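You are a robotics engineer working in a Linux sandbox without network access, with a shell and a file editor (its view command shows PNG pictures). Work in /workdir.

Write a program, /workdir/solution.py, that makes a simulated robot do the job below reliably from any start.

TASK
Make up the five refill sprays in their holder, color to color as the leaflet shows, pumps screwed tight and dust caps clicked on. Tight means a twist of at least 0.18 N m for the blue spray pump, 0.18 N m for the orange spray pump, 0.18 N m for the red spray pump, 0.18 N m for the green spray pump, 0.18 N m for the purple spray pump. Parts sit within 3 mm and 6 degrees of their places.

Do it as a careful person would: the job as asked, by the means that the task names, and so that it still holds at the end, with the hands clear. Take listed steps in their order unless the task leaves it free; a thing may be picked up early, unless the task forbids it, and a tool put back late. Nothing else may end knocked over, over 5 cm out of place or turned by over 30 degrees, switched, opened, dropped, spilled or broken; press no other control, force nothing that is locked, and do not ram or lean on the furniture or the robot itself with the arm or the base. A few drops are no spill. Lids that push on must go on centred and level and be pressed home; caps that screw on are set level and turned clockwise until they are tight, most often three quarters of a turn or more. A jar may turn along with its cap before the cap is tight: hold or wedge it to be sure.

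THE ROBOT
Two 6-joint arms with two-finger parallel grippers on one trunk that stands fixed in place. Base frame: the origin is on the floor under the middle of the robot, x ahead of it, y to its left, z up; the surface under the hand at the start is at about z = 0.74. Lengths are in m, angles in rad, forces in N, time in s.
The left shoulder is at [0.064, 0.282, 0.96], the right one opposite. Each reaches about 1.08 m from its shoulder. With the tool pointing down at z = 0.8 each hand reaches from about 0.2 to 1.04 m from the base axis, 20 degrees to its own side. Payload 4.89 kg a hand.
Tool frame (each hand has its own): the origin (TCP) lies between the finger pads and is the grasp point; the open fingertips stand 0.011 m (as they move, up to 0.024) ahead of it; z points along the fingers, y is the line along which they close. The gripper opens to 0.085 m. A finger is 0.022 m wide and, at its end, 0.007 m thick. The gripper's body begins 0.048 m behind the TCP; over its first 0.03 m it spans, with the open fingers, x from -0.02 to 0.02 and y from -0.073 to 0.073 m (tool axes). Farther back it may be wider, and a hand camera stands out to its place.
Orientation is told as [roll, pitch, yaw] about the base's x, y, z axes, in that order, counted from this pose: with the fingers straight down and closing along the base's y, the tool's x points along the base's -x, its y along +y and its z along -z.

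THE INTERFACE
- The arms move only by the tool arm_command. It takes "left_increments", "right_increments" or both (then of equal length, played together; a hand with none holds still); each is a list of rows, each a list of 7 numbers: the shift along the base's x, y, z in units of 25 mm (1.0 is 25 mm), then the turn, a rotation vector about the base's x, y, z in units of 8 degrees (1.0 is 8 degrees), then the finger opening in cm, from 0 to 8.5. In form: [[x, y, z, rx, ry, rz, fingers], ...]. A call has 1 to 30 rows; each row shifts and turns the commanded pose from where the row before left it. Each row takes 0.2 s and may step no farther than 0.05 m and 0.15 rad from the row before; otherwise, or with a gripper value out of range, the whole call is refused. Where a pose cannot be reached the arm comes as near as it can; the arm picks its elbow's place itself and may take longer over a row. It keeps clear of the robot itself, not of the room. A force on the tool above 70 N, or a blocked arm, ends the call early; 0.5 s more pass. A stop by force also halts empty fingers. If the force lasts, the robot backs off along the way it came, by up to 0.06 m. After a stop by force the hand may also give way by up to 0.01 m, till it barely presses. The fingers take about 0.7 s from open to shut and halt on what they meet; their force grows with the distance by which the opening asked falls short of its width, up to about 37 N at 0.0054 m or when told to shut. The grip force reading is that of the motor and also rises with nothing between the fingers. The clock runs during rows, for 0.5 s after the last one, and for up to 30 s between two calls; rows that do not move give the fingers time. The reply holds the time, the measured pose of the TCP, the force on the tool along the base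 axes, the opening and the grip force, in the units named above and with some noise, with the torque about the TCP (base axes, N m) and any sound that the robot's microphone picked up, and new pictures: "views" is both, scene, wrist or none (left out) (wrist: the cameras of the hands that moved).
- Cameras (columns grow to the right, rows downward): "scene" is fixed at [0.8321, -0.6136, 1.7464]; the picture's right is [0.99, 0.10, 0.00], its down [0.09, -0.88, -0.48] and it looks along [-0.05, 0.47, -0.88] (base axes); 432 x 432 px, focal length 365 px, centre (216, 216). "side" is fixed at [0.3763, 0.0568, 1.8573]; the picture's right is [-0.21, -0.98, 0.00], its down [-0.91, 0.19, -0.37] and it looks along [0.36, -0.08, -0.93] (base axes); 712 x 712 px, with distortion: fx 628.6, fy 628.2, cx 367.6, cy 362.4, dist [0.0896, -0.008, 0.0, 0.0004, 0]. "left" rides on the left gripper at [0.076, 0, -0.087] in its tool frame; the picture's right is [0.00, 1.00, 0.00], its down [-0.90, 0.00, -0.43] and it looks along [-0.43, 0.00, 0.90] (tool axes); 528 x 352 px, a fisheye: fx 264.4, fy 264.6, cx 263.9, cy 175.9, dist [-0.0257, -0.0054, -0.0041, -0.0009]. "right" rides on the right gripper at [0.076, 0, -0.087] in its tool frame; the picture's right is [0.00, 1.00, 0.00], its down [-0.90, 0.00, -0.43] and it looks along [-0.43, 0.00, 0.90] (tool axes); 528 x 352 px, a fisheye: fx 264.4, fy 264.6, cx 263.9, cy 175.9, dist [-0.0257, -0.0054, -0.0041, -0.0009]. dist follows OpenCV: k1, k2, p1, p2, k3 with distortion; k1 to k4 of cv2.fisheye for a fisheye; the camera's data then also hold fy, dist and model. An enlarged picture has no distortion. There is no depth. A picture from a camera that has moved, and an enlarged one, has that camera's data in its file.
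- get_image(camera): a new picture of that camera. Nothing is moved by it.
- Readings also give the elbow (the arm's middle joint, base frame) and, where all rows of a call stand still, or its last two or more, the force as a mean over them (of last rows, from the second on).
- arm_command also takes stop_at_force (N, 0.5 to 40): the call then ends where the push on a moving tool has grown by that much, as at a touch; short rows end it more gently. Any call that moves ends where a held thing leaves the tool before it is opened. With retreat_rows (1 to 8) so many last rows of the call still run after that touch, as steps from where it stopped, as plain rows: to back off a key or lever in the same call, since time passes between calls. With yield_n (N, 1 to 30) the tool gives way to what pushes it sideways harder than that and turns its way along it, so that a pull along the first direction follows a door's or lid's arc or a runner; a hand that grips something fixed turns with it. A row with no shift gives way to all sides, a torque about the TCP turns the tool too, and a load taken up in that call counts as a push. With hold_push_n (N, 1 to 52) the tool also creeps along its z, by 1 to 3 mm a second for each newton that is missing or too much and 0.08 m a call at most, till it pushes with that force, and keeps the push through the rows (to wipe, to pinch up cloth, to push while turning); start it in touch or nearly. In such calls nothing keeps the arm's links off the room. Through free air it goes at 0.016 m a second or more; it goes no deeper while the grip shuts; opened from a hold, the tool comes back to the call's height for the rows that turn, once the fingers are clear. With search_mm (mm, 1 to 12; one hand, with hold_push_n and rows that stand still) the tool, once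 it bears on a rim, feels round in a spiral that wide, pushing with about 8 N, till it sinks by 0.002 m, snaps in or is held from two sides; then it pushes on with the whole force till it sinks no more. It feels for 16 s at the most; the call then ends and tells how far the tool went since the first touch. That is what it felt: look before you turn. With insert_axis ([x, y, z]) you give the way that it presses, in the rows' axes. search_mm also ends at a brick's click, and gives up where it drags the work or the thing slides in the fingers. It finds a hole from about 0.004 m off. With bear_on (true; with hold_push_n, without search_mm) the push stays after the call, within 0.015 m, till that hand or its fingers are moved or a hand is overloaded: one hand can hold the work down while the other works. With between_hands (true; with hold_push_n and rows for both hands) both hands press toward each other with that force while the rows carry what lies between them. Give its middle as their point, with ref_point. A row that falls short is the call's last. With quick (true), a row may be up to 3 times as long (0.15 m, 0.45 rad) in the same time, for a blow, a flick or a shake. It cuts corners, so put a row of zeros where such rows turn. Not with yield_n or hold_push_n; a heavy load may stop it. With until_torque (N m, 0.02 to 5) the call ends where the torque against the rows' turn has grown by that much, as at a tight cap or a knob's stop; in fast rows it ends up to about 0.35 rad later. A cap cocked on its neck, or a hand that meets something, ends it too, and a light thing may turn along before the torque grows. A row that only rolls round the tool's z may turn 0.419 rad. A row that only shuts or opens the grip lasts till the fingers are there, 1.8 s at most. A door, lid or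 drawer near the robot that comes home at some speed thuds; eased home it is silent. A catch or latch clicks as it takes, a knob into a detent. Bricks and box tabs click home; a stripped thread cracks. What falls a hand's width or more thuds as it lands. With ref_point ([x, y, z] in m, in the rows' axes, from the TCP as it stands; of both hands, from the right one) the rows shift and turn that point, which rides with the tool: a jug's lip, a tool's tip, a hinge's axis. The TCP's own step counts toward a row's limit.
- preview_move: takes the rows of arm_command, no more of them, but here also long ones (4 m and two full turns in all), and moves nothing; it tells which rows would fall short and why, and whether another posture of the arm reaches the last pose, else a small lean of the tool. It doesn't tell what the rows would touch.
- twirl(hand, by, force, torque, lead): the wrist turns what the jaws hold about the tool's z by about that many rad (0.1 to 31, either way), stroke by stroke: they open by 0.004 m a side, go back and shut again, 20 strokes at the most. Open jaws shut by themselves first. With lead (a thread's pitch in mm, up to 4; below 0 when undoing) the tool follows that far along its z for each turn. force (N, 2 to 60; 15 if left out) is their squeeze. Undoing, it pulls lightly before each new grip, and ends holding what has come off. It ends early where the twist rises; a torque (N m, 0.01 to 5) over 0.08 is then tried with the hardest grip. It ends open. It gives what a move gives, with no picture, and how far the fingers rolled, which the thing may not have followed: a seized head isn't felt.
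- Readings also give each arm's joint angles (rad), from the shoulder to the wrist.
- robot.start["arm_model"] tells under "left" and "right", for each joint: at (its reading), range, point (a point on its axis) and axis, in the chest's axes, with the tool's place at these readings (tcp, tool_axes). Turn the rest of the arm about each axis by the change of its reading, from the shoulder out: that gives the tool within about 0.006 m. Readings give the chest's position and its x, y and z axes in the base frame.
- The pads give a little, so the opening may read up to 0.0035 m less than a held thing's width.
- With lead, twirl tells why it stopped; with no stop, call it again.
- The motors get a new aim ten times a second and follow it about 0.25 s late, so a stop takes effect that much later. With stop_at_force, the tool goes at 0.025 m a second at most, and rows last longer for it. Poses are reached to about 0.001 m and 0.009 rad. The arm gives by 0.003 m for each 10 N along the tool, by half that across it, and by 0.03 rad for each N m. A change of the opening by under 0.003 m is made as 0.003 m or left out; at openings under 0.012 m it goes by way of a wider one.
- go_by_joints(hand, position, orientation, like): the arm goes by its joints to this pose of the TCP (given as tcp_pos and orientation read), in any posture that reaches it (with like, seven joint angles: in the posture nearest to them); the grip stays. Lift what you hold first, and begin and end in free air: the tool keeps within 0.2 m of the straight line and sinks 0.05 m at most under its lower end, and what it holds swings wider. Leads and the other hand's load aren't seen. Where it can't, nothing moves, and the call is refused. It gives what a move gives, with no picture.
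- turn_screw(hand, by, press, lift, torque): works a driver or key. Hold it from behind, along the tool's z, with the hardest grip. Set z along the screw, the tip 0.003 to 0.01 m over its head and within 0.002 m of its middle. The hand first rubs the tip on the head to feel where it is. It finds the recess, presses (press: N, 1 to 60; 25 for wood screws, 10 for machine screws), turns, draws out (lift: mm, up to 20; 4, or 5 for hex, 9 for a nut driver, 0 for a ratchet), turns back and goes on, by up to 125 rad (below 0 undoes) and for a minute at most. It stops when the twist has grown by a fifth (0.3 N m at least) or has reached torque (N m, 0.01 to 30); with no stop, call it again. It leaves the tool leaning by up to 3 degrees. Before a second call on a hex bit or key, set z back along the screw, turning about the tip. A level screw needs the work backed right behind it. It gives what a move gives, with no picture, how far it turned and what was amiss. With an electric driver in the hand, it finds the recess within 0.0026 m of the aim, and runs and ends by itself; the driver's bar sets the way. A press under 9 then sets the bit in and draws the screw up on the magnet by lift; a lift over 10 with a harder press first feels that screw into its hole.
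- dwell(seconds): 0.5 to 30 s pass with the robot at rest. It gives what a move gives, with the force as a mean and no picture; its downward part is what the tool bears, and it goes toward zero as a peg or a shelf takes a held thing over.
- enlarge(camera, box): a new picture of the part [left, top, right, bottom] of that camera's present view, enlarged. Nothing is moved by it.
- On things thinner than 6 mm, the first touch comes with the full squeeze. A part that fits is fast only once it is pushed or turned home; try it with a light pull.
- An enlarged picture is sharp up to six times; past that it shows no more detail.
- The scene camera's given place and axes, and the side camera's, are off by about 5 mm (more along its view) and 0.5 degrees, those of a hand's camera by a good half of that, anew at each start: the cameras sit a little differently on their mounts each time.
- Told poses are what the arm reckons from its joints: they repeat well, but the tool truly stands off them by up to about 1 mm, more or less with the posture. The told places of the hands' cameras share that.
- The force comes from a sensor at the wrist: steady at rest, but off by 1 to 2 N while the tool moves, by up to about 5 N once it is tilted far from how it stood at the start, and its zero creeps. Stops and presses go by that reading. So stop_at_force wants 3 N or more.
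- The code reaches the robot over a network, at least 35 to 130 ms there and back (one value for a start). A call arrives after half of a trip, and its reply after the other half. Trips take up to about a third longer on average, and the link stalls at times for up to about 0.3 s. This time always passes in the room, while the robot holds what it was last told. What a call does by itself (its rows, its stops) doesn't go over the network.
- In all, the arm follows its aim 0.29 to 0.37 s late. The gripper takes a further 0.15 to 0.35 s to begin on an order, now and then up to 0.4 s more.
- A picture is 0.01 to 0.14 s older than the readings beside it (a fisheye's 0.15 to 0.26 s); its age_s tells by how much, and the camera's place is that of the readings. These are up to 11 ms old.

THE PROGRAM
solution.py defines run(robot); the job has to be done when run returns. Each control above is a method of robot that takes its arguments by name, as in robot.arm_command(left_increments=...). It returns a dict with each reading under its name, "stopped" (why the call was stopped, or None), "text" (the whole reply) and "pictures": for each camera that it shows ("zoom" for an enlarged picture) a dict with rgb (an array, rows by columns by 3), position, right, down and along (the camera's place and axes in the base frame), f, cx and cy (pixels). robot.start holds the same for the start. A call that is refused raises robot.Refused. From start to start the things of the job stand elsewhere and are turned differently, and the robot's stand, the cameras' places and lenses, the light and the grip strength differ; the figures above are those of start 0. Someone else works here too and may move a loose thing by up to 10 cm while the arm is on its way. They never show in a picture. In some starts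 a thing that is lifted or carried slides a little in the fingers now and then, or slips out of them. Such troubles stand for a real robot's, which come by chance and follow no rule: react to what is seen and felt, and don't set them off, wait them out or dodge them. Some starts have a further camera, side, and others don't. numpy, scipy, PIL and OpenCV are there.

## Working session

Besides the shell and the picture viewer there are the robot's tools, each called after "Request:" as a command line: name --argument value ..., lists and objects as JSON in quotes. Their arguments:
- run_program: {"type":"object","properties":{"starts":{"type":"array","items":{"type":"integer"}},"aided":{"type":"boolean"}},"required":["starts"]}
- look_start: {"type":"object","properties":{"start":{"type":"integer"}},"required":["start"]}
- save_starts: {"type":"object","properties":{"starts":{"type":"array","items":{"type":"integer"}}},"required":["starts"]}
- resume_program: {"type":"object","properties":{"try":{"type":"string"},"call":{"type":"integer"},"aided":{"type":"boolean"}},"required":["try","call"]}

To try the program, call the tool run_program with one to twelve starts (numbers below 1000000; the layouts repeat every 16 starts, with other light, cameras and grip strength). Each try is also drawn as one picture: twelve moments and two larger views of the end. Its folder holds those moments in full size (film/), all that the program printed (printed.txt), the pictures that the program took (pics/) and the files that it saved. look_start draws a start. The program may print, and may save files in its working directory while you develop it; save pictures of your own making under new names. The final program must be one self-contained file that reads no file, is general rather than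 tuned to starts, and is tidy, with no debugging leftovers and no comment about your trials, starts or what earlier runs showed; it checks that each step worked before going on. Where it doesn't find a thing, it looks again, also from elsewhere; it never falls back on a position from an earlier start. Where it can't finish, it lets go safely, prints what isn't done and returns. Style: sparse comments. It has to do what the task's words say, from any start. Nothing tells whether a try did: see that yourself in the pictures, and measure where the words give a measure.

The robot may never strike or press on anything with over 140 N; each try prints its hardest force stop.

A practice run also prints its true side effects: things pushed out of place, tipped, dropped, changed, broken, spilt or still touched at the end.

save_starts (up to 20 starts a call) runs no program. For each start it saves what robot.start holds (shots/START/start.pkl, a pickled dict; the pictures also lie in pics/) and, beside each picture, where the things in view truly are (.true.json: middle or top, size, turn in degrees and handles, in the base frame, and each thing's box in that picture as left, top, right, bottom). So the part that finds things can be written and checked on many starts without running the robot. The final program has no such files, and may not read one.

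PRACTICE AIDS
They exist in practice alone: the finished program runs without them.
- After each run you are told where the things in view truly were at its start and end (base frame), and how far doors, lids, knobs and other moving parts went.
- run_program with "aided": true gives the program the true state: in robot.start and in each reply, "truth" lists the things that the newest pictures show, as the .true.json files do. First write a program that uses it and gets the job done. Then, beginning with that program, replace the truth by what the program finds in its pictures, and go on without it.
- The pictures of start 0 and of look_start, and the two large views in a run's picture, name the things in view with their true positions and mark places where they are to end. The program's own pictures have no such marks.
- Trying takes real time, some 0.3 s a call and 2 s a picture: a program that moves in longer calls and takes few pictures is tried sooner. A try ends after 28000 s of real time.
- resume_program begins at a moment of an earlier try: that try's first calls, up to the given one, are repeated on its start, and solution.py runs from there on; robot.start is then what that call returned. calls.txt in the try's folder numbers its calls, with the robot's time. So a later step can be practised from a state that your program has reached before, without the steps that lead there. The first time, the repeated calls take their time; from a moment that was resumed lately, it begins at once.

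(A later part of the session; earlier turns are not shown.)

```bash
cd /workdir; ls; ls src dev runs; wc -l src/*.py; cat src/10_geometry.py src/15_robot_model.py
```

```text
dev
pics
runs
shots
solution.py
src
start0
v
dev:
c1.py
dims.py
dims2.py
dims3.py
lib0.py
lib1.py
lib2.py
load.py
look1.py
r1.py
r2.py
r3.py
sh.py
t0.py
t1.py
t2.py
t3.py
t4.py
u.py
w0.pkl
w1.pkl
w10.pkl
w11.pkl
w12.pkl
w13.pkl
w14.pkl
w15.pkl
w2.pkl
w3.pkl
w4.pkl
w5.pkl
w6.pkl
w7.pkl
w8.pkl
w9.pkl

runs:
002_start0
003_start14
004_start0
004_start1
004_start10
004_start11
004_start2
004_start3
004_start4
004_start5
004_start6
004_start7
004_start8
004_start9
005_start12
005_start13
005_start14
005_start15
006_start1
007_start1
008_start1
009_start1
010_start1
011_start1
012_start1

src:
10_geometry.py
15_robot_model.py
20_models.py
30_view.py
40_room.py
50_world.py
  167 src/10_geometry.py
   86 src/15_robot_model.py
  141 src/20_models.py
  210 src/30_view.py
  126 src/40_room.py
  167 src/50_world.py
  897 total
"""Make up five refill sprays: bottles into the holder, then pods, pumps and dust caps."""
import itertools

import cv2
import numpy as np
from scipy.spatial.transform import Rotation

COLOURS = ("blue", "orange", "red", "green", "purple")
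KINDS = ("bottle", "pod", "pump", "cap")
SIDES = {"left": 1, "right": -1}
X, Y, UP = np.eye(3)
TABLE = 0.74


class Trouble(Exception):
    """A step did not go as planned."""


# ---------------------------------------------------------------- geometry

def norm(v):
    return np.linalg.norm(v, axis=-1)


def unit(v):
    v = np.asarray(v, float)
    return v / (norm(v)[..., None] + 1e-12)


def pose(position=(0, 0, 0), turn=(0, 0, 0)):
    T = np.eye(4)
    T[:3, :3] = Rotation.from_rotvec(turn).as_matrix()
    T[:3, 3] = position
    return T


def frame(position, z, x):
    """The pose with this z axis whose x axis is as near to x as can be."""
    z = unit(z)
    y = unit(np.cross(z, x))
    return np.vstack([np.column_stack([np.cross(y, z), y, z, position]), [0, 0, 0, 1]])


def shifted(T, by):
    T = T.copy()
    T[:3, 3] += by
    return T


def apply(T, points):
    return np.asarray(points) @ T[:3, :3].T + T[:3, 3]


inverse = np.linalg.inv


def rotation_between(A, B):
    return Rotation.from_matrix(B[:3, :3] @ A[:3, :3].T).as_rotvec()


def level(angle):
    return np.array([np.cos(angle), np.sin(angle), 0.0])


def heading(v):
    return np.arctan2(v[1], v[0])


def tilt(v):
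    return np.arccos(np.clip(v[2], -1, 1))


def lattice(xs, ys, zs):
    return np.stack(np.meshgrid(xs, ys, zs), -1).reshape(-1, 3)


class Solids:
    """A set of boxes, each cut down to a cylinder about its z axis.

    A row of size holds the three half sides and the cylinder's radius.
    """

    def __init__(self, T=(), size=()):
        self.T = np.reshape(T, (-1, 4, 4))
        self.size = np.reshape(size, (-1, 4))

    def __len__(self):
        return len(self.size)

    def __add__(self, other):
        return Solids(np.concatenate([self.T, other.T]), np.concatenate([self.size, other.size]))

    def __getitem__(self, index):
        return Solids(self.T[index], self.size[index])

    def at(self, T):
        return Solids(T @ self.T, self.size)

    def grown(self, by):
        return Solids(self.T, self.size + by)

    def local(self, points):
        return (points[None] - self.T[:, None, :3, 3]) @ self.T[:, :3, :3]

    def gaps(self, points):
        """Signed distance of each point from each solid."""
        p = np.abs(self.local(points))
        x, y, z = (p[..., i] - self.size[:, i, None] for i in range(3))
        side = np.hypot(np.maximum(x, 0), np.maximum(y, 0)) + np.minimum(np.maximum(x, y), 0)
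        side = np.maximum(side, np.hypot(p[..., 0], p[..., 1]) - self.size[:, 3, None])
        return np.hypot(np.maximum(side, 0), np.maximum(z, 0)) + np.minimum(np.maximum(side, z), 0)

    def near(self, point, reach):
        return self[self.gaps(point[None])[:, 0] < reach]

    def hits(self, eye, rays):
        """Where each ray enters each solid, in lengths of the ray; inf where it misses."""
        o, d = self.local(eye[None]), rays[None] @ self.T[:, :3, :3] + 1e-12
        edge = np.sign(d) * self.size[:, None, :3]
        a = d[..., 0] ** 2 + d[..., 1] ** 2
        b = o[..., 0] * d[..., 0] + o[..., 1] * d[..., 1]
        square = b * b - a * (o[..., 0] ** 2 + o[..., 1] ** 2 - self.size[:, 3, None] ** 2)
        root = np.sqrt(np.maximum(square, 0))
        enter = np.maximum(((-edge - o) / d).max(-1), (-b - root) / a)
        leave = np.minimum(((edge - o) / d).min(-1), (-b + root) / a)
        return np.where((square > 0) & (enter < leave) & (enter > 0), enter, np.inf)

    def first_hit(self, eye, rays):
        """The nearest of these hits for each ray."""
        aim = unit(unit(rays).mean(0))
        spread = np.arccos(np.clip((unit(rays) @ aim).min(), -1, 1))
        to = self.T[:, :3, 3] - eye
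        bulk = norm(self.size[:, :3]) / norm(to)
        off = np.arccos(np.clip(unit(to) @ aim, -1, 1)) - np.arcsin(np.minimum(bulk, 1))
        return self[(off < spread) | (bulk >= 1)].hits(eye, rays).min(0, initial=np.inf)

    def skin(self, spacing):
        """Points all over the surfaces."""
        found = []
        for T, size in zip(self.T, self.size):
            p = lattice(*[np.linspace(-h, h, int(np.ceil(2 * h / spacing)) + 1) for h in size[:3]])
            p = p[(np.abs(p) > size[:3] - 1e-9).any(1)]
            p[:, :2] *= np.minimum(1, size[3] / (norm(p[:, :2]) + 1e-12))[:, None]
            found.append(apply(T, p))
        return np.concatenate(found)


def join(solids):
    return sum(solids, Solids())


def box(low, high):
    low, high = np.array(low, float), np.array(high, float)
    return Solids(pose((low + high) / 2), [*np.abs(high - low) / 2, 9])


def drum(radius, z0, z1, x=0.0, y=0.0):
    return Solids(pose((x, y, (z0 + z1) / 2)), [radius, radius, (z1 - z0) / 2, radius])


def bar(a, b, half_x, half_y, radius=9, across=X):
    a, b = np.array(a, float), np.array(b, float)
    return Solids(frame((a + b) / 2, b - a, across), [half_x, half_y, norm(b - a) / 2, radius])


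def rod(a, b, radius):
    return bar(a, b, radius, radius, radius, across=(0.31, 0.53, 0.79))


# ---------------------------------------------------------------- the robot's build

TOOL_DOWN = np.diag([-1.0, 1.0, -1.0, 1.0])
UPPER_ARM, FOREARM, OFFSET, WRIST, TOOL = 0.425, 0.392, 0.134, 0.1, 0.2421


def arm_base(hand):
    return np.array([0.06, 0.42 * SIDES[hand], 0.96])


def wrist_axes(hand, position, z):
    """The wrist's centre from the arm's base, the arm's plane, and the fifth joint's axis."""
    wrist = position - TOOL * z - arm_base(hand)
    out = level(heading(wrist) + SIDES[hand] * np.arcsin(min(1, OFFSET / norm(wrist[:2]))))
    across = np.array([-out[1], out[0], 0])
    return wrist, out, across, unit(np.cross(z, across))


def rolled(hand, position, z, roll):
    """The tool's pose for a reading of the last joint."""
    axis = wrist_axes(hand, position, z)[3]
    return frame(position, z, -np.cos(roll) * axis - np.sin(roll) * np.cross(axis, z))


def joints(hand, T):
    """The six joint angles, and the places of shoulder, elbow, forearm's end and wrist."""
    x, z = T[:3, 0], T[:3, 2]
    wrist, out, across, axis = wrist_axes(hand, T[:3, 3], z)
    end = wrist - WRIST * axis
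    reach = end @ out
    bend = np.arccos(np.clip((reach ** 2 + end[2] ** 2 - UPPER_ARM ** 2 - FOREARM ** 2)
                             / (2 * UPPER_ARM * FOREARM), -1, 1))
    lift = np.arctan2(reach, end[2]) - np.arctan2(FOREARM * np.sin(bend), UPPER_ARM + FOREARM * np.cos(bend))
    angles = np.array([heading(out), lift, bend, lift + bend + np.arctan2(axis[2], axis @ out),
                       np.arccos(z @ across), np.arctan2(-x @ np.cross(axis, z), -x @ axis)])
    elbow = UPPER_ARM * (np.sin(lift) * out + np.cos(lift) * UP)
    inward = -SIDES[hand] * across
    return angles, arm_base(hand) + np.array([0 * UP, elbow, reach * out + end[2] * UP, wrist]), inward, axis


def in_reach(angles):
    low = (-1.3, -1.5, 0.22, -0.9, 0.42, -2.95)
    high = (1.3, 1.85, 2.6, 4.4, np.pi - 0.42, 2.95)
    return bool(np.all(angles > low) and np.all(angles < high))


def links(hand, T):
    """The arm as capsules: two ends and a radius each."""
    _, (shoulder, elbow, end, wrist), inward, axis = joints(hand, T)
    z, upper = T[:3, 2], 0.138 * inward
    return [(shoulder + upper, elbow + upper, 0.062), (elbow + upper, elbow, 0.062), (elbow, end, 0.048),
            (end - 0.02 * inward, end + OFFSET * inward, 0.043), (wrist - 0.125 * axis, wrist, 0.043),
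            (wrist - 0.025 * z, wrist + 0.1 * z, 0.043)]


def fingertip(width):
    """How far the fingertips stand ahead of the TCP at this opening."""
    return np.sqrt(0.0575 ** 2 - (width / 2 - 0.0057) ** 2) - 0.033


def fingers(width):
    u, tip = width / 2, fingertip(width)
    pieces = [((u + 0.00375, tip), (u + 0.00375, tip - 0.0375), 0.011, 0.00375),
              ((u + 0.008, tip - 0.005), (u + 0.0255, tip - 0.049), 0.0115, 0.006),
              ((u + 0.0075, tip - 0.039), (0.0132, -0.0775), 0.0195, 0.0065),
              ((u + 0.0255, tip - 0.046), (0.056 + u / 4, -0.068), 0.0135, 0.007),
              ((0.057 + u / 4, -0.058), (0.04 + u / 4, -0.1), 0.0135, 0.008)]
    return join(bar((0, s * a[0], a[1]), (0, s * b[0], b[1]), wide, thick)
                for a, b, wide, thick in pieces for s in (1, -1))


PALM = (box((-0.02, -0.04, -0.09), (0.02, 0.04, -0.062)) + drum(0.039, -0.16, -0.08)
        + bar((0.076, 0, -0.087), (0.093, 0, -0.123), 0.021, 0.021)
        + bar((0.08, 0, -0.115), (0.03, 0, -0.14), 0.008, 0.012)
        + box((-0.065, -0.02, -0.135), (-0.03, 0.02, -0.09)))


def hand_solids(T, width):
    return (fingers(width) + PALM).at(T)


def arm_solids(hand, T, width):
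    rods = [rod(a - r * unit(b - a), b + r * unit(b - a), r) for a, b, r in links(hand, T)]
    return hand_solids(T, width) + join(rods)
```

```bash
cd /workdir; cat src/20_models.py src/30_view.py
```

```text
# ---------------------------------------------------------------- the things of the job
# An edge sample is a row of five vectors: its point, its direction, the normals of the two faces
# that meet there, and the flags (shows as a crease, can be an outline, unused).

def lathe(profile, sides=40):
    """Edge samples of a turned body.

    The profile lists (z, half width, corner radius, crease) from bottom to top.
    """
    profile = np.array(profile, float)
    angle = (np.arange(sides) + 0.5) * 2 * np.pi / sides
    out = np.stack([np.cos(angle), np.sin(angle), 0 * angle], 1)
    rings = np.array([np.sign(out) * (half - corner) + out * corner + z * UP
                      for z, half, corner, _ in profile])
    along = np.roll(rings, -1, 1) - rings
    rise = rings[1:] - rings[:-1]
    normals = unit(np.cross(along[1:] + along[:-1], rise + np.roll(rise, -1, 1)))
    rows = []
    for k, crease in enumerate(profile[:-1, 3]):
        for i in range(sides):
            if k and (i % 2 or norm(along[k, i]) > 0.0015):
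                convex = normals[k - 1, i] @ rise[k, i] < 0
                count = int(norm(along[k, i]) / 0.004) + 1
                for t in (np.arange(count) + 0.5) / count:
                    rows.append([rings[k, i] + t * along[k, i], unit(along[k, i]), normals[k - 1, i],
                                 normals[k, i], (crease, convex, 0)])
            count = int(round(rise[k, i, 2] / 0.003))
            for t in (np.arange(count) + 0.5) / max(count, 1):
                rows.append([rings[k, i] + t * rise[k, i], unit(rise[k, i]), normals[k, i - 1],
                             normals[k, i], (0, 1, 0)])
    return np.array(rows, float)


def turned(*profile):
    return lathe([(z, r, r, crease) for z, r, crease in profile])


def rectangle(T, half_x, half_y, spacing):
    """Edge samples of a rectangle drawn on the face whose normal is the z axis of T."""
    corners = apply(T, np.array([[-1, -1, 0], [1, -1, 0], [1, 1, 0], [-1, 1, 0]]) * [half_x, half_y, 0])
    rows = []
    for a, b in zip(corners, np.roll(corners, -1, 0)):
        count = max(2, int(norm(b - a) / spacing))
        for t in (np.arange(count) + 1) / (count + 1):
            rows.append([a + t * (b - a), unit(b - a), T[:3, 2], T[:3, 2], (1, 0, 0)])
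    return np.array(rows, float)


class Shape:
    def __init__(self, edges, coloured=Solids(), plain=Solids()):
        self.edges = np.concatenate(edges)
        self.coloured, self.plain = coloured, plain
        self.solids = coloured + plain
        self.sunk = (self.edges[:, 4, 0] > 0) & (self.solids.gaps(self.edges[:, 0]).min(0) < -0.001)
        if 0 < len(coloured) <= 2:
            self.body = coloured.skin(0.008)
            self.middle = coloured.T[:, :3, 3].T @ coloured.size[:, :3].prod(1) / coloured.size[:, :3].prod(1).sum()
            self.corners = lattice(*zip(self.body.min(0) - 0.005, self.body.max(0) + 0.005))
            self.points = self.solids.skin(0.006)

    def shows_colour(self, T, eye, rays):
        return self.coloured.at(T).first_hit(eye, rays) < self.plain.at(T).first_hit(eye, rays)


def bottle_shape():
    body = lathe([(-0.049, 0.001, 0.001, 0), (-0.049, 0.0188, 0.003, 0), (-0.0455, 0.021, 0.0055, 0),
                  (0.029, 0.021, 0.0055, 0), (0.0314, 0.0198, 0.0055, 0), (0.034, 0.0118, 0.0118, 0)], 24)
    neck = turned((0.034, 0.0118, 0), (0.049, 0.0118, 1), (0.049, 0.0089, 1), (0.048, 0.0089, 0))
    faces = [frame(0.021 * level(a) + 0.008 * UP, level(a), UP) for a in np.arange(4) * np.pi / 2]
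    labels = [rectangle(T, 0.015, 0.015, 0.004) for T in faces]
    solid = Solids(pose((0, 0, -0.009)), [0.021, 0.021, 0.04, 0.0274]) + drum(0.0118, 0.031, 0.049)
    paper = join(box((-0.0155, -0.0155, -0.001), (0.0155, 0.0155, 0.0001)).at(T) for T in faces)
    return Shape([body, neck, *labels], solid, paper)


def pod_shape():
    edges = turned((-0.0185, 0.003, 0), (-0.0185, 0.0081, 1), (0.0093, 0.0081, 0), (0.0093, 0.01145, 1),
                   (0.0185, 0.01145, 1), (0.0185, 0.0082, 1), (0.0135, 0.0031, 1), (0.0125, 0.0031, 0))
    return Shape([edges], drum(0.0081, -0.0185, 0.0093) + drum(0.01145, 0.0093, 0.0185))


def pump_shape():
    head = turned((0.008, 0.014, 0), (0.007, 0.014, 1), (0.007, 0.0154, 1), (0.031, 0.0154, 1),
                  (0.031, 0.0095, 0), (0.0387, 0.0095, 1), (0.0387, 0.007, 1), (0.0527, 0.007, 0),
                  (0.0527, 0.001, 0))
    tube = turned((-0.0526, 0.0002, 0), (-0.052, 0.0014, 0), (-0.0506, 0.00195, 0), (0.007, 0.00195, 0))
    return Shape([head, tube], drum(0.0154, 0.007, 0.031) + drum(0.0095, 0.031, 0.0387),
                 drum(0.007, 0.0387, 0.0527) + drum(0.002, -0.0526, 0.007))


def cap_shape():
    edges = turned((-0.013, 0.012, 0), (-0.014, 0.012, 1), (-0.014, 0.01345, 1), (0.0133, 0.01345, 0),
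                   (0.014, 0.0126, 1), (0.014, 0.001, 0))
    return Shape([edges], drum(0.01345, -0.014, 0.014))


# The holder's frame lies on its top, with x from the blue pocket to the purple one.
POCKETS = {colour: np.array([0.068 * (i - 2), 0.008, 0]) for i, colour in enumerate(COLOURS)}
LABELS = {colour: pocket + [0, -0.0387, 0.0003] for colour, pocket in POCKETS.items()}
HOLDER_TOP = TABLE + 0.04


def holder_shape():
    edges = ([rectangle(pose(), 0.1747, 0.0447, 0.012)]
             + [rectangle(pose(p), 0.0221, 0.0221, 0.009) for p in POCKETS.values()]
             + [rectangle(pose(p), 0.025, 0.0095, 0.004) for p in LABELS.values()])
    ribs = [0.068 * i + d for i in np.arange(-2.5, 3) for d in (-0.012, 0.012)]
    ribs[0], ribs[-1] = -0.175, 0.175
    solid = (box((-0.175, -0.045, -0.04), (0.175, -0.014, 0)) + box((-0.175, 0.03, -0.04), (0.175, 0.045, 0))
             + box((-0.175, -0.045, -0.04), (0.175, 0.045, -0.03))
             + join(box((a, -0.045, -0.04), (b, 0.045, 0)) for a, b in zip(ribs[::2], ribs[1::2])))
    paint = join(box(p - (0.025, 0.0095, 0.0002), p + (0.025, 0.0095, 0)) for p in LABELS.values())
    return Shape(edges, paint, solid)


def tray_shape():
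    edges = [rectangle(pose((0, 0, 0.01)), 0.139, 0.11, 0.02), rectangle(pose((0.019, 0, 0.072)), 0.017, 0.1, 0.008)]
    solid = box((-0.14, -0.11, 0), (0.14, 0.11, 0.004)) + box((0.002, -0.1, 0.068), (0.036, 0.1, 0.072))
    for s in (1, -1):
        solid += (box((s * 0.135, -0.11, 0), (s * 0.14, 0.11, 0.012)) + box((-0.14, s * 0.106, 0), (0.14, s * 0.111, 0.012))
                  + box((0.002, s * 0.096, 0), (0.036, s * 0.1, 0.072)))
    return Shape(edges, plain=solid)


def leaflet_shape():
    lean = 0.49
    rise = np.array([np.sin(lean), 0, np.cos(lean)])
    sheet = frame(0.1485 * rise, np.cross(rise, Y), rise)
    solid = box((-0.15, -0.212, -0.03), (0.15, 0.212, 0)).at(sheet) + box((0, -0.212, 0), (0.16, 0.212, 0.006))
    return Shape([rectangle(sheet, 0.1485, 0.21, 0.02)], plain=solid)


SHAPES = {"bottle": bottle_shape(), "pod": pod_shape(), "pump": pump_shape(), "cap": cap_shape(),
          "holder": holder_shape(), "tray": tray_shape(), "leaflet": leaflet_shape()}
SOCKET_ROWS = [[(-0.047, y, 0.018) for y in row] for row in ((-0.072, 0, 0.072), (-0.05, 0.05))]

# Height of each part's middle over the holder's top, once it is in place.
SEATS = {"bottle": 0.019, "pod": 0.0587, "pump": 0.049, "cap": 0.094}
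THREAD_PITCH, THREAD_LENGTH = 0.003, 0.009


# ---------------------------------------------------------------- pictures

HUES = {"red": (-14, 10.5, 0.38), "orange": (10.5, 42, 0.48), "green": (85, 135, 0.24),
        "blue": (205, 232, 0.36), "purple": (250, 292, 0.27)}


class Camera:
    """What is known of a hand camera: its place on the tool and its colour cast."""

    def __init__(self, picture, tool):
        self.lens = picture
        self.told = inverse(tool) @ frame(picture["position"], picture["along"], picture["right"])
        self.error = np.eye(4)
        self.gains = np.ones(3)

    def at(self, tool):
        return tool @ self.told @ self.error

    def pixel(self, tool, points):
        """Where points lie in the fisheye picture."""
        p, lens = apply(inverse(self.at(tool)), points), self.lens
        off = norm(p[..., :2]) + 1e-9
        angle = np.arctan2(off, p[..., 2])
        bent = angle * (1 + sum(k * np.minimum(angle, 1.3) ** (2 * i + 2) for i, k in enumerate(lens["dist"])))
        return p[..., :2] * (lens["f"] * bent / off)[..., None] + [lens["cx"], lens["cy"]]


class View:
    """An undistorted picture from a hand camera."""

    def __init__(self, picture, camera, robot_solids):
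        self.rgb, self.camera, self.robot = picture["rgb"], camera, robot_solids
        self.told = frame(picture["position"], picture["along"], picture["right"])
        self.f, self.centre = picture["f"], np.array([picture["cx"], picture["cy"]]) - 0.5
        self.size = np.array(self.rgb.shape[1::-1])
        self.smooth = cv2.GaussianBlur(self.rgb, (0, 0), 0.8)
        self.masks = None
        spots = lattice(*[(np.arange(44) + 0.5) * n / 44 for n in self.size], 0)[:, :2]
        free = np.isinf(robot_solids.first_hit(self.eye, self.rays(spots))).reshape(44, 44)
        self.clear = cv2.resize(cv2.erode(np.uint8(255) * free, np.ones((3, 3))), tuple(self.size))

    @property
    def T(self):
        return self.told @ self.camera.error

    @property
    def eye(self):
        return self.T[:3, 3]

    def project(self, points):
        T = self.T
        p = (points - T[:3, 3]) @ T[:3, :3]
        return self.f * p[..., :2] / np.maximum(p[..., 2:], 1e-3) + self.centre

    def rays(self, pixels):
        return np.column_stack([(pixels - self.centre) / self.f, np.ones(len(pixels))]) @ self.T[:3, :3].T

    def inside(self, pixels, margin=2):
        return ((pixels > margin) & (pixels < self.size - 1 - margin)).all(-1)

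    def sees(self, points, solids, slack=0.003):
        seen = self.inside(self.project(points))
        if seen.any():
            rays = points - self.eye
            seen[seen] = (solids + self.robot).first_hit(self.eye, rays[seen]) > (1 - slack / norm(rays))[seen]
        return seen

    def scale(self, point):
        """Pixels to a metre at this point."""
        return self.f / max((point - self.eye) @ self.T[:3, 2], 0.02)

    def shade(self):
        return np.log(self.smooth.min(2) * np.float32(self.camera.gains[1]) + 8)

    def mask(self, colour):
        if self.masks is None:
            hue, purity, value = cv2.split(cv2.cvtColor(
                (self.smooth * self.camera.gains).astype(np.float32), cv2.COLOR_RGB2HSV))
            hue = (hue + 30) % 360 - 30
            self.masks = {name: np.uint8(255) * ((hue > low) & (hue <= high) & (purity > least) & (purity * value > 9))
                          for name, (low, high, least) in HUES.items()}
            self.masks["any"] = cv2.morphologyEx(np.max(list(self.masks.values()), 0), cv2.MORPH_CLOSE,
                                                 np.ones((1 + 2 * int(self.f / 130),) * 2))
        return self.masks[colour]


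def sample(image, pixels):
    """The image's values at these pixels, in any array shape."""
    count = pixels[..., 0].size
    flat = np.resize(pixels.reshape(-1, 2), (-(-count // 256), 256, 2)).astype(np.float32)
    values = cv2.remap(image, flat, None, cv2.INTER_LINEAR, borderMode=cv2.BORDER_REPLICATE)
    return values.reshape(-1, *image.shape[2:])[:count].reshape(pixels.shape[:-1] + image.shape[2:]).astype(np.float32)


def visible_edges(view, shape, T, others):
    """Indices of the edge samples that show, with their pixels and their normals in the picture."""
    point, along, first, second, flags = shape.edges.transpose(1, 0, 2)
    to_eye = unit(apply(inverse(T), view.eye) - point)
    a, b = (first * to_eye).sum(1), (second * to_eye).sum(1)
    index = np.flatnonzero(((flags[:, 1] > 0) & (a * b < 0)) | ((flags[:, 0] > 0) & (a > 0.08) & (b > 0.08)))
    world = apply(T, point[index])
    seen = view.sees(world, shape.solids.grown(-0.0006).at(T) + others, np.where(shape.sunk[index], 0.012, 0.001))
    index, world = index[seen], world[seen]
    pixel = view.project(world)
    step = view.project(world + 1e-4 * along[index] @ T[:3, :3].T) - pixel
    return index, pixel, unit(step[:, ::-1] * [1, -1])


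def find_edges(image, pixel, normal, reach, falling=False):
    """How far along each normal the nearest clear edge lies, and its strength."""
    stride = max(0.6, reach / 12)
    steps = np.arange(-14, 15) * stride
    side = normal[:, ::-1] * [1, -1]
    spots = (pixel[:, None, None] + steps[:, None, None] * normal[:, None, None]
             + np.array([-1.5, 0, 1.5])[:, None] * side[:, None, None])
    profile = sample(image, spots).mean(2)
    change = profile[:, :-2] - profile[:, 2:]
    change = np.maximum(change, 0) if falling else norm(change)
    before, here, after = change[:, :-2], change[:, 1:-1], change[:, 2:]
    peaks = here * (here >= before) * (here >= after)
    best = (np.sqrt(peaks) * np.exp(-0.7 * (steps[2:-2] / reach) ** 2)).argmax(1)
    before, here, after, peak = (v[np.arange(len(best)), best] for v in (before, here, after, peaks))
    fine = np.clip(0.5 * (after - before) / (2 * here - before - after + 1e-6), -0.5, 0.5)
    return steps[best + 2] + fine * stride, peak


def match_edges(view, shape, T, others, reach, colour=None):
    """Pair a shape's edges with the picture's; a search over 2 mm goes by the colour's borders, if given.

    Gives the samples' indices, normals, found pixels and weights, and the picture's scale.
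    """
    index, pixel, normal = visible_edges(view, shape, T, others)
    scale = view.scale(T[:3, 3])
    colour = reach > 0.002 and colour
    if colour and len(index):
        behind, ahead = (shape.shows_colour(T, view.eye, view.rays(pixel + side * 0.0012 * scale * normal))
                         for side in (-1, 1))
        normal[ahead] *= -1
        index, pixel, normal = (v[behind != ahead] for v in (index, pixel, normal))
    if not len(index):
        return index, normal, pixel, np.zeros(0), scale
    image = view.mask(colour) if colour else view.smooth
    offset, strength = find_edges(image, pixel, normal, max(reach * scale, 1.5), falling=bool(colour))
    weight = np.clip((strength - 3) / 12, 0, 1)
    return index, normal, pixel + offset[:, None] * normal, weight, scale


def solve(residuals, weights, width, prior, start):
    """One robust Gauss-Newton step; prior gives each parameter's spread about zero."""
    r = residuals(start)
    J = np.stack([(residuals(start + 1e-5 * e) - r) / 1e-5 for e in np.eye(len(start))], 1)
    step = np.zeros(len(start))
    for _ in range(4):
        w = weights / (1 + ((r + J @ step) / width) ** 2) ** 2 / (4 * width ** 2)
        step = -np.linalg.solve((J.T * w) @ J + np.diag(prior ** -2.0), (J.T * w) @ r + start / prior ** 2)
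    return start + step


def fit(shape, T0, views, others, stages, spread, colour=None, axes=np.eye(4)):
    """Move a shape from T0 onto the edges that the views show.

    Each stage is a search reach. Spread says how far the pose may shift along and turn about the
    given axes. Returns the pose and the share of its edges that were found.
    """
    def moved(x):
        T = pose(turn=axes[:3, :3] @ x[3:]) @ T0
        T[:3, 3] = T0[:3, 3] + axes[:3, :3] @ x[:3]
        return T

    x, support = np.zeros(6), 0.0
    for reach in stages:
        pairs = [(view, *match_edges(view, shape, moved(x), others, reach, colour))
                 for view in views]
        weights = np.concatenate([p[4] for p in pairs] + [np.zeros(0)])
        if weights.sum() < 6:
            return moved(x), 0.0

        def residuals(x):
            T = moved(x)
            return np.concatenate([((view.project(apply(T, shape.edges[index, 0])) - found) * normal).sum(1) / scale
                                   for view, index, normal, found, _, scale in pairs])

        pixel = np.concatenate([np.full(len(p[1]), 1 / p[5]) for p in pairs])
        x = solve(residuals, weights, np.maximum(0.35 * reach, 0.5 * pixel), np.asarray(spread, float), x)
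        support = np.mean(np.sqrt(weights) * (np.abs(residuals(x)) < np.maximum(0.0005, 0.9 * pixel)))
    return moved(x), support


def calibrate(camera, views, shape, T0):
    """Correct the camera's place on the tool, so that all its views agree about one shape."""
    x = np.zeros(12)
    prior = np.array([0.003] * 3 + [0.005] * 3 + [0.02, 0.02, 0.0007, 0.003, 0.003, 0.05])

    def place(x):
        camera.error = pose(x[:3], x[3:6])
        return T0 @ pose(x[6:9], x[9:])

    for reach in (0.014, 0.01, 0.006, 0.003, 0.002, 0.001, 0.0007):
        T = place(x)
        pairs = [(view, *match_edges(view, shape, T, Solids(), reach, "any")) for view in views]

        def residuals(x):
            T = place(x)
            return np.concatenate([((view.project(apply(T, shape.edges[index, 0])) - found) * normal).sum(1) / scale
                                   for view, index, normal, found, _, scale in pairs])

        x = solve(residuals, np.concatenate([p[4] for p in pairs]), 0.35 * reach, prior, x)
    return place(x), np.mean(np.abs(residuals(x)) < 0.0006)
```

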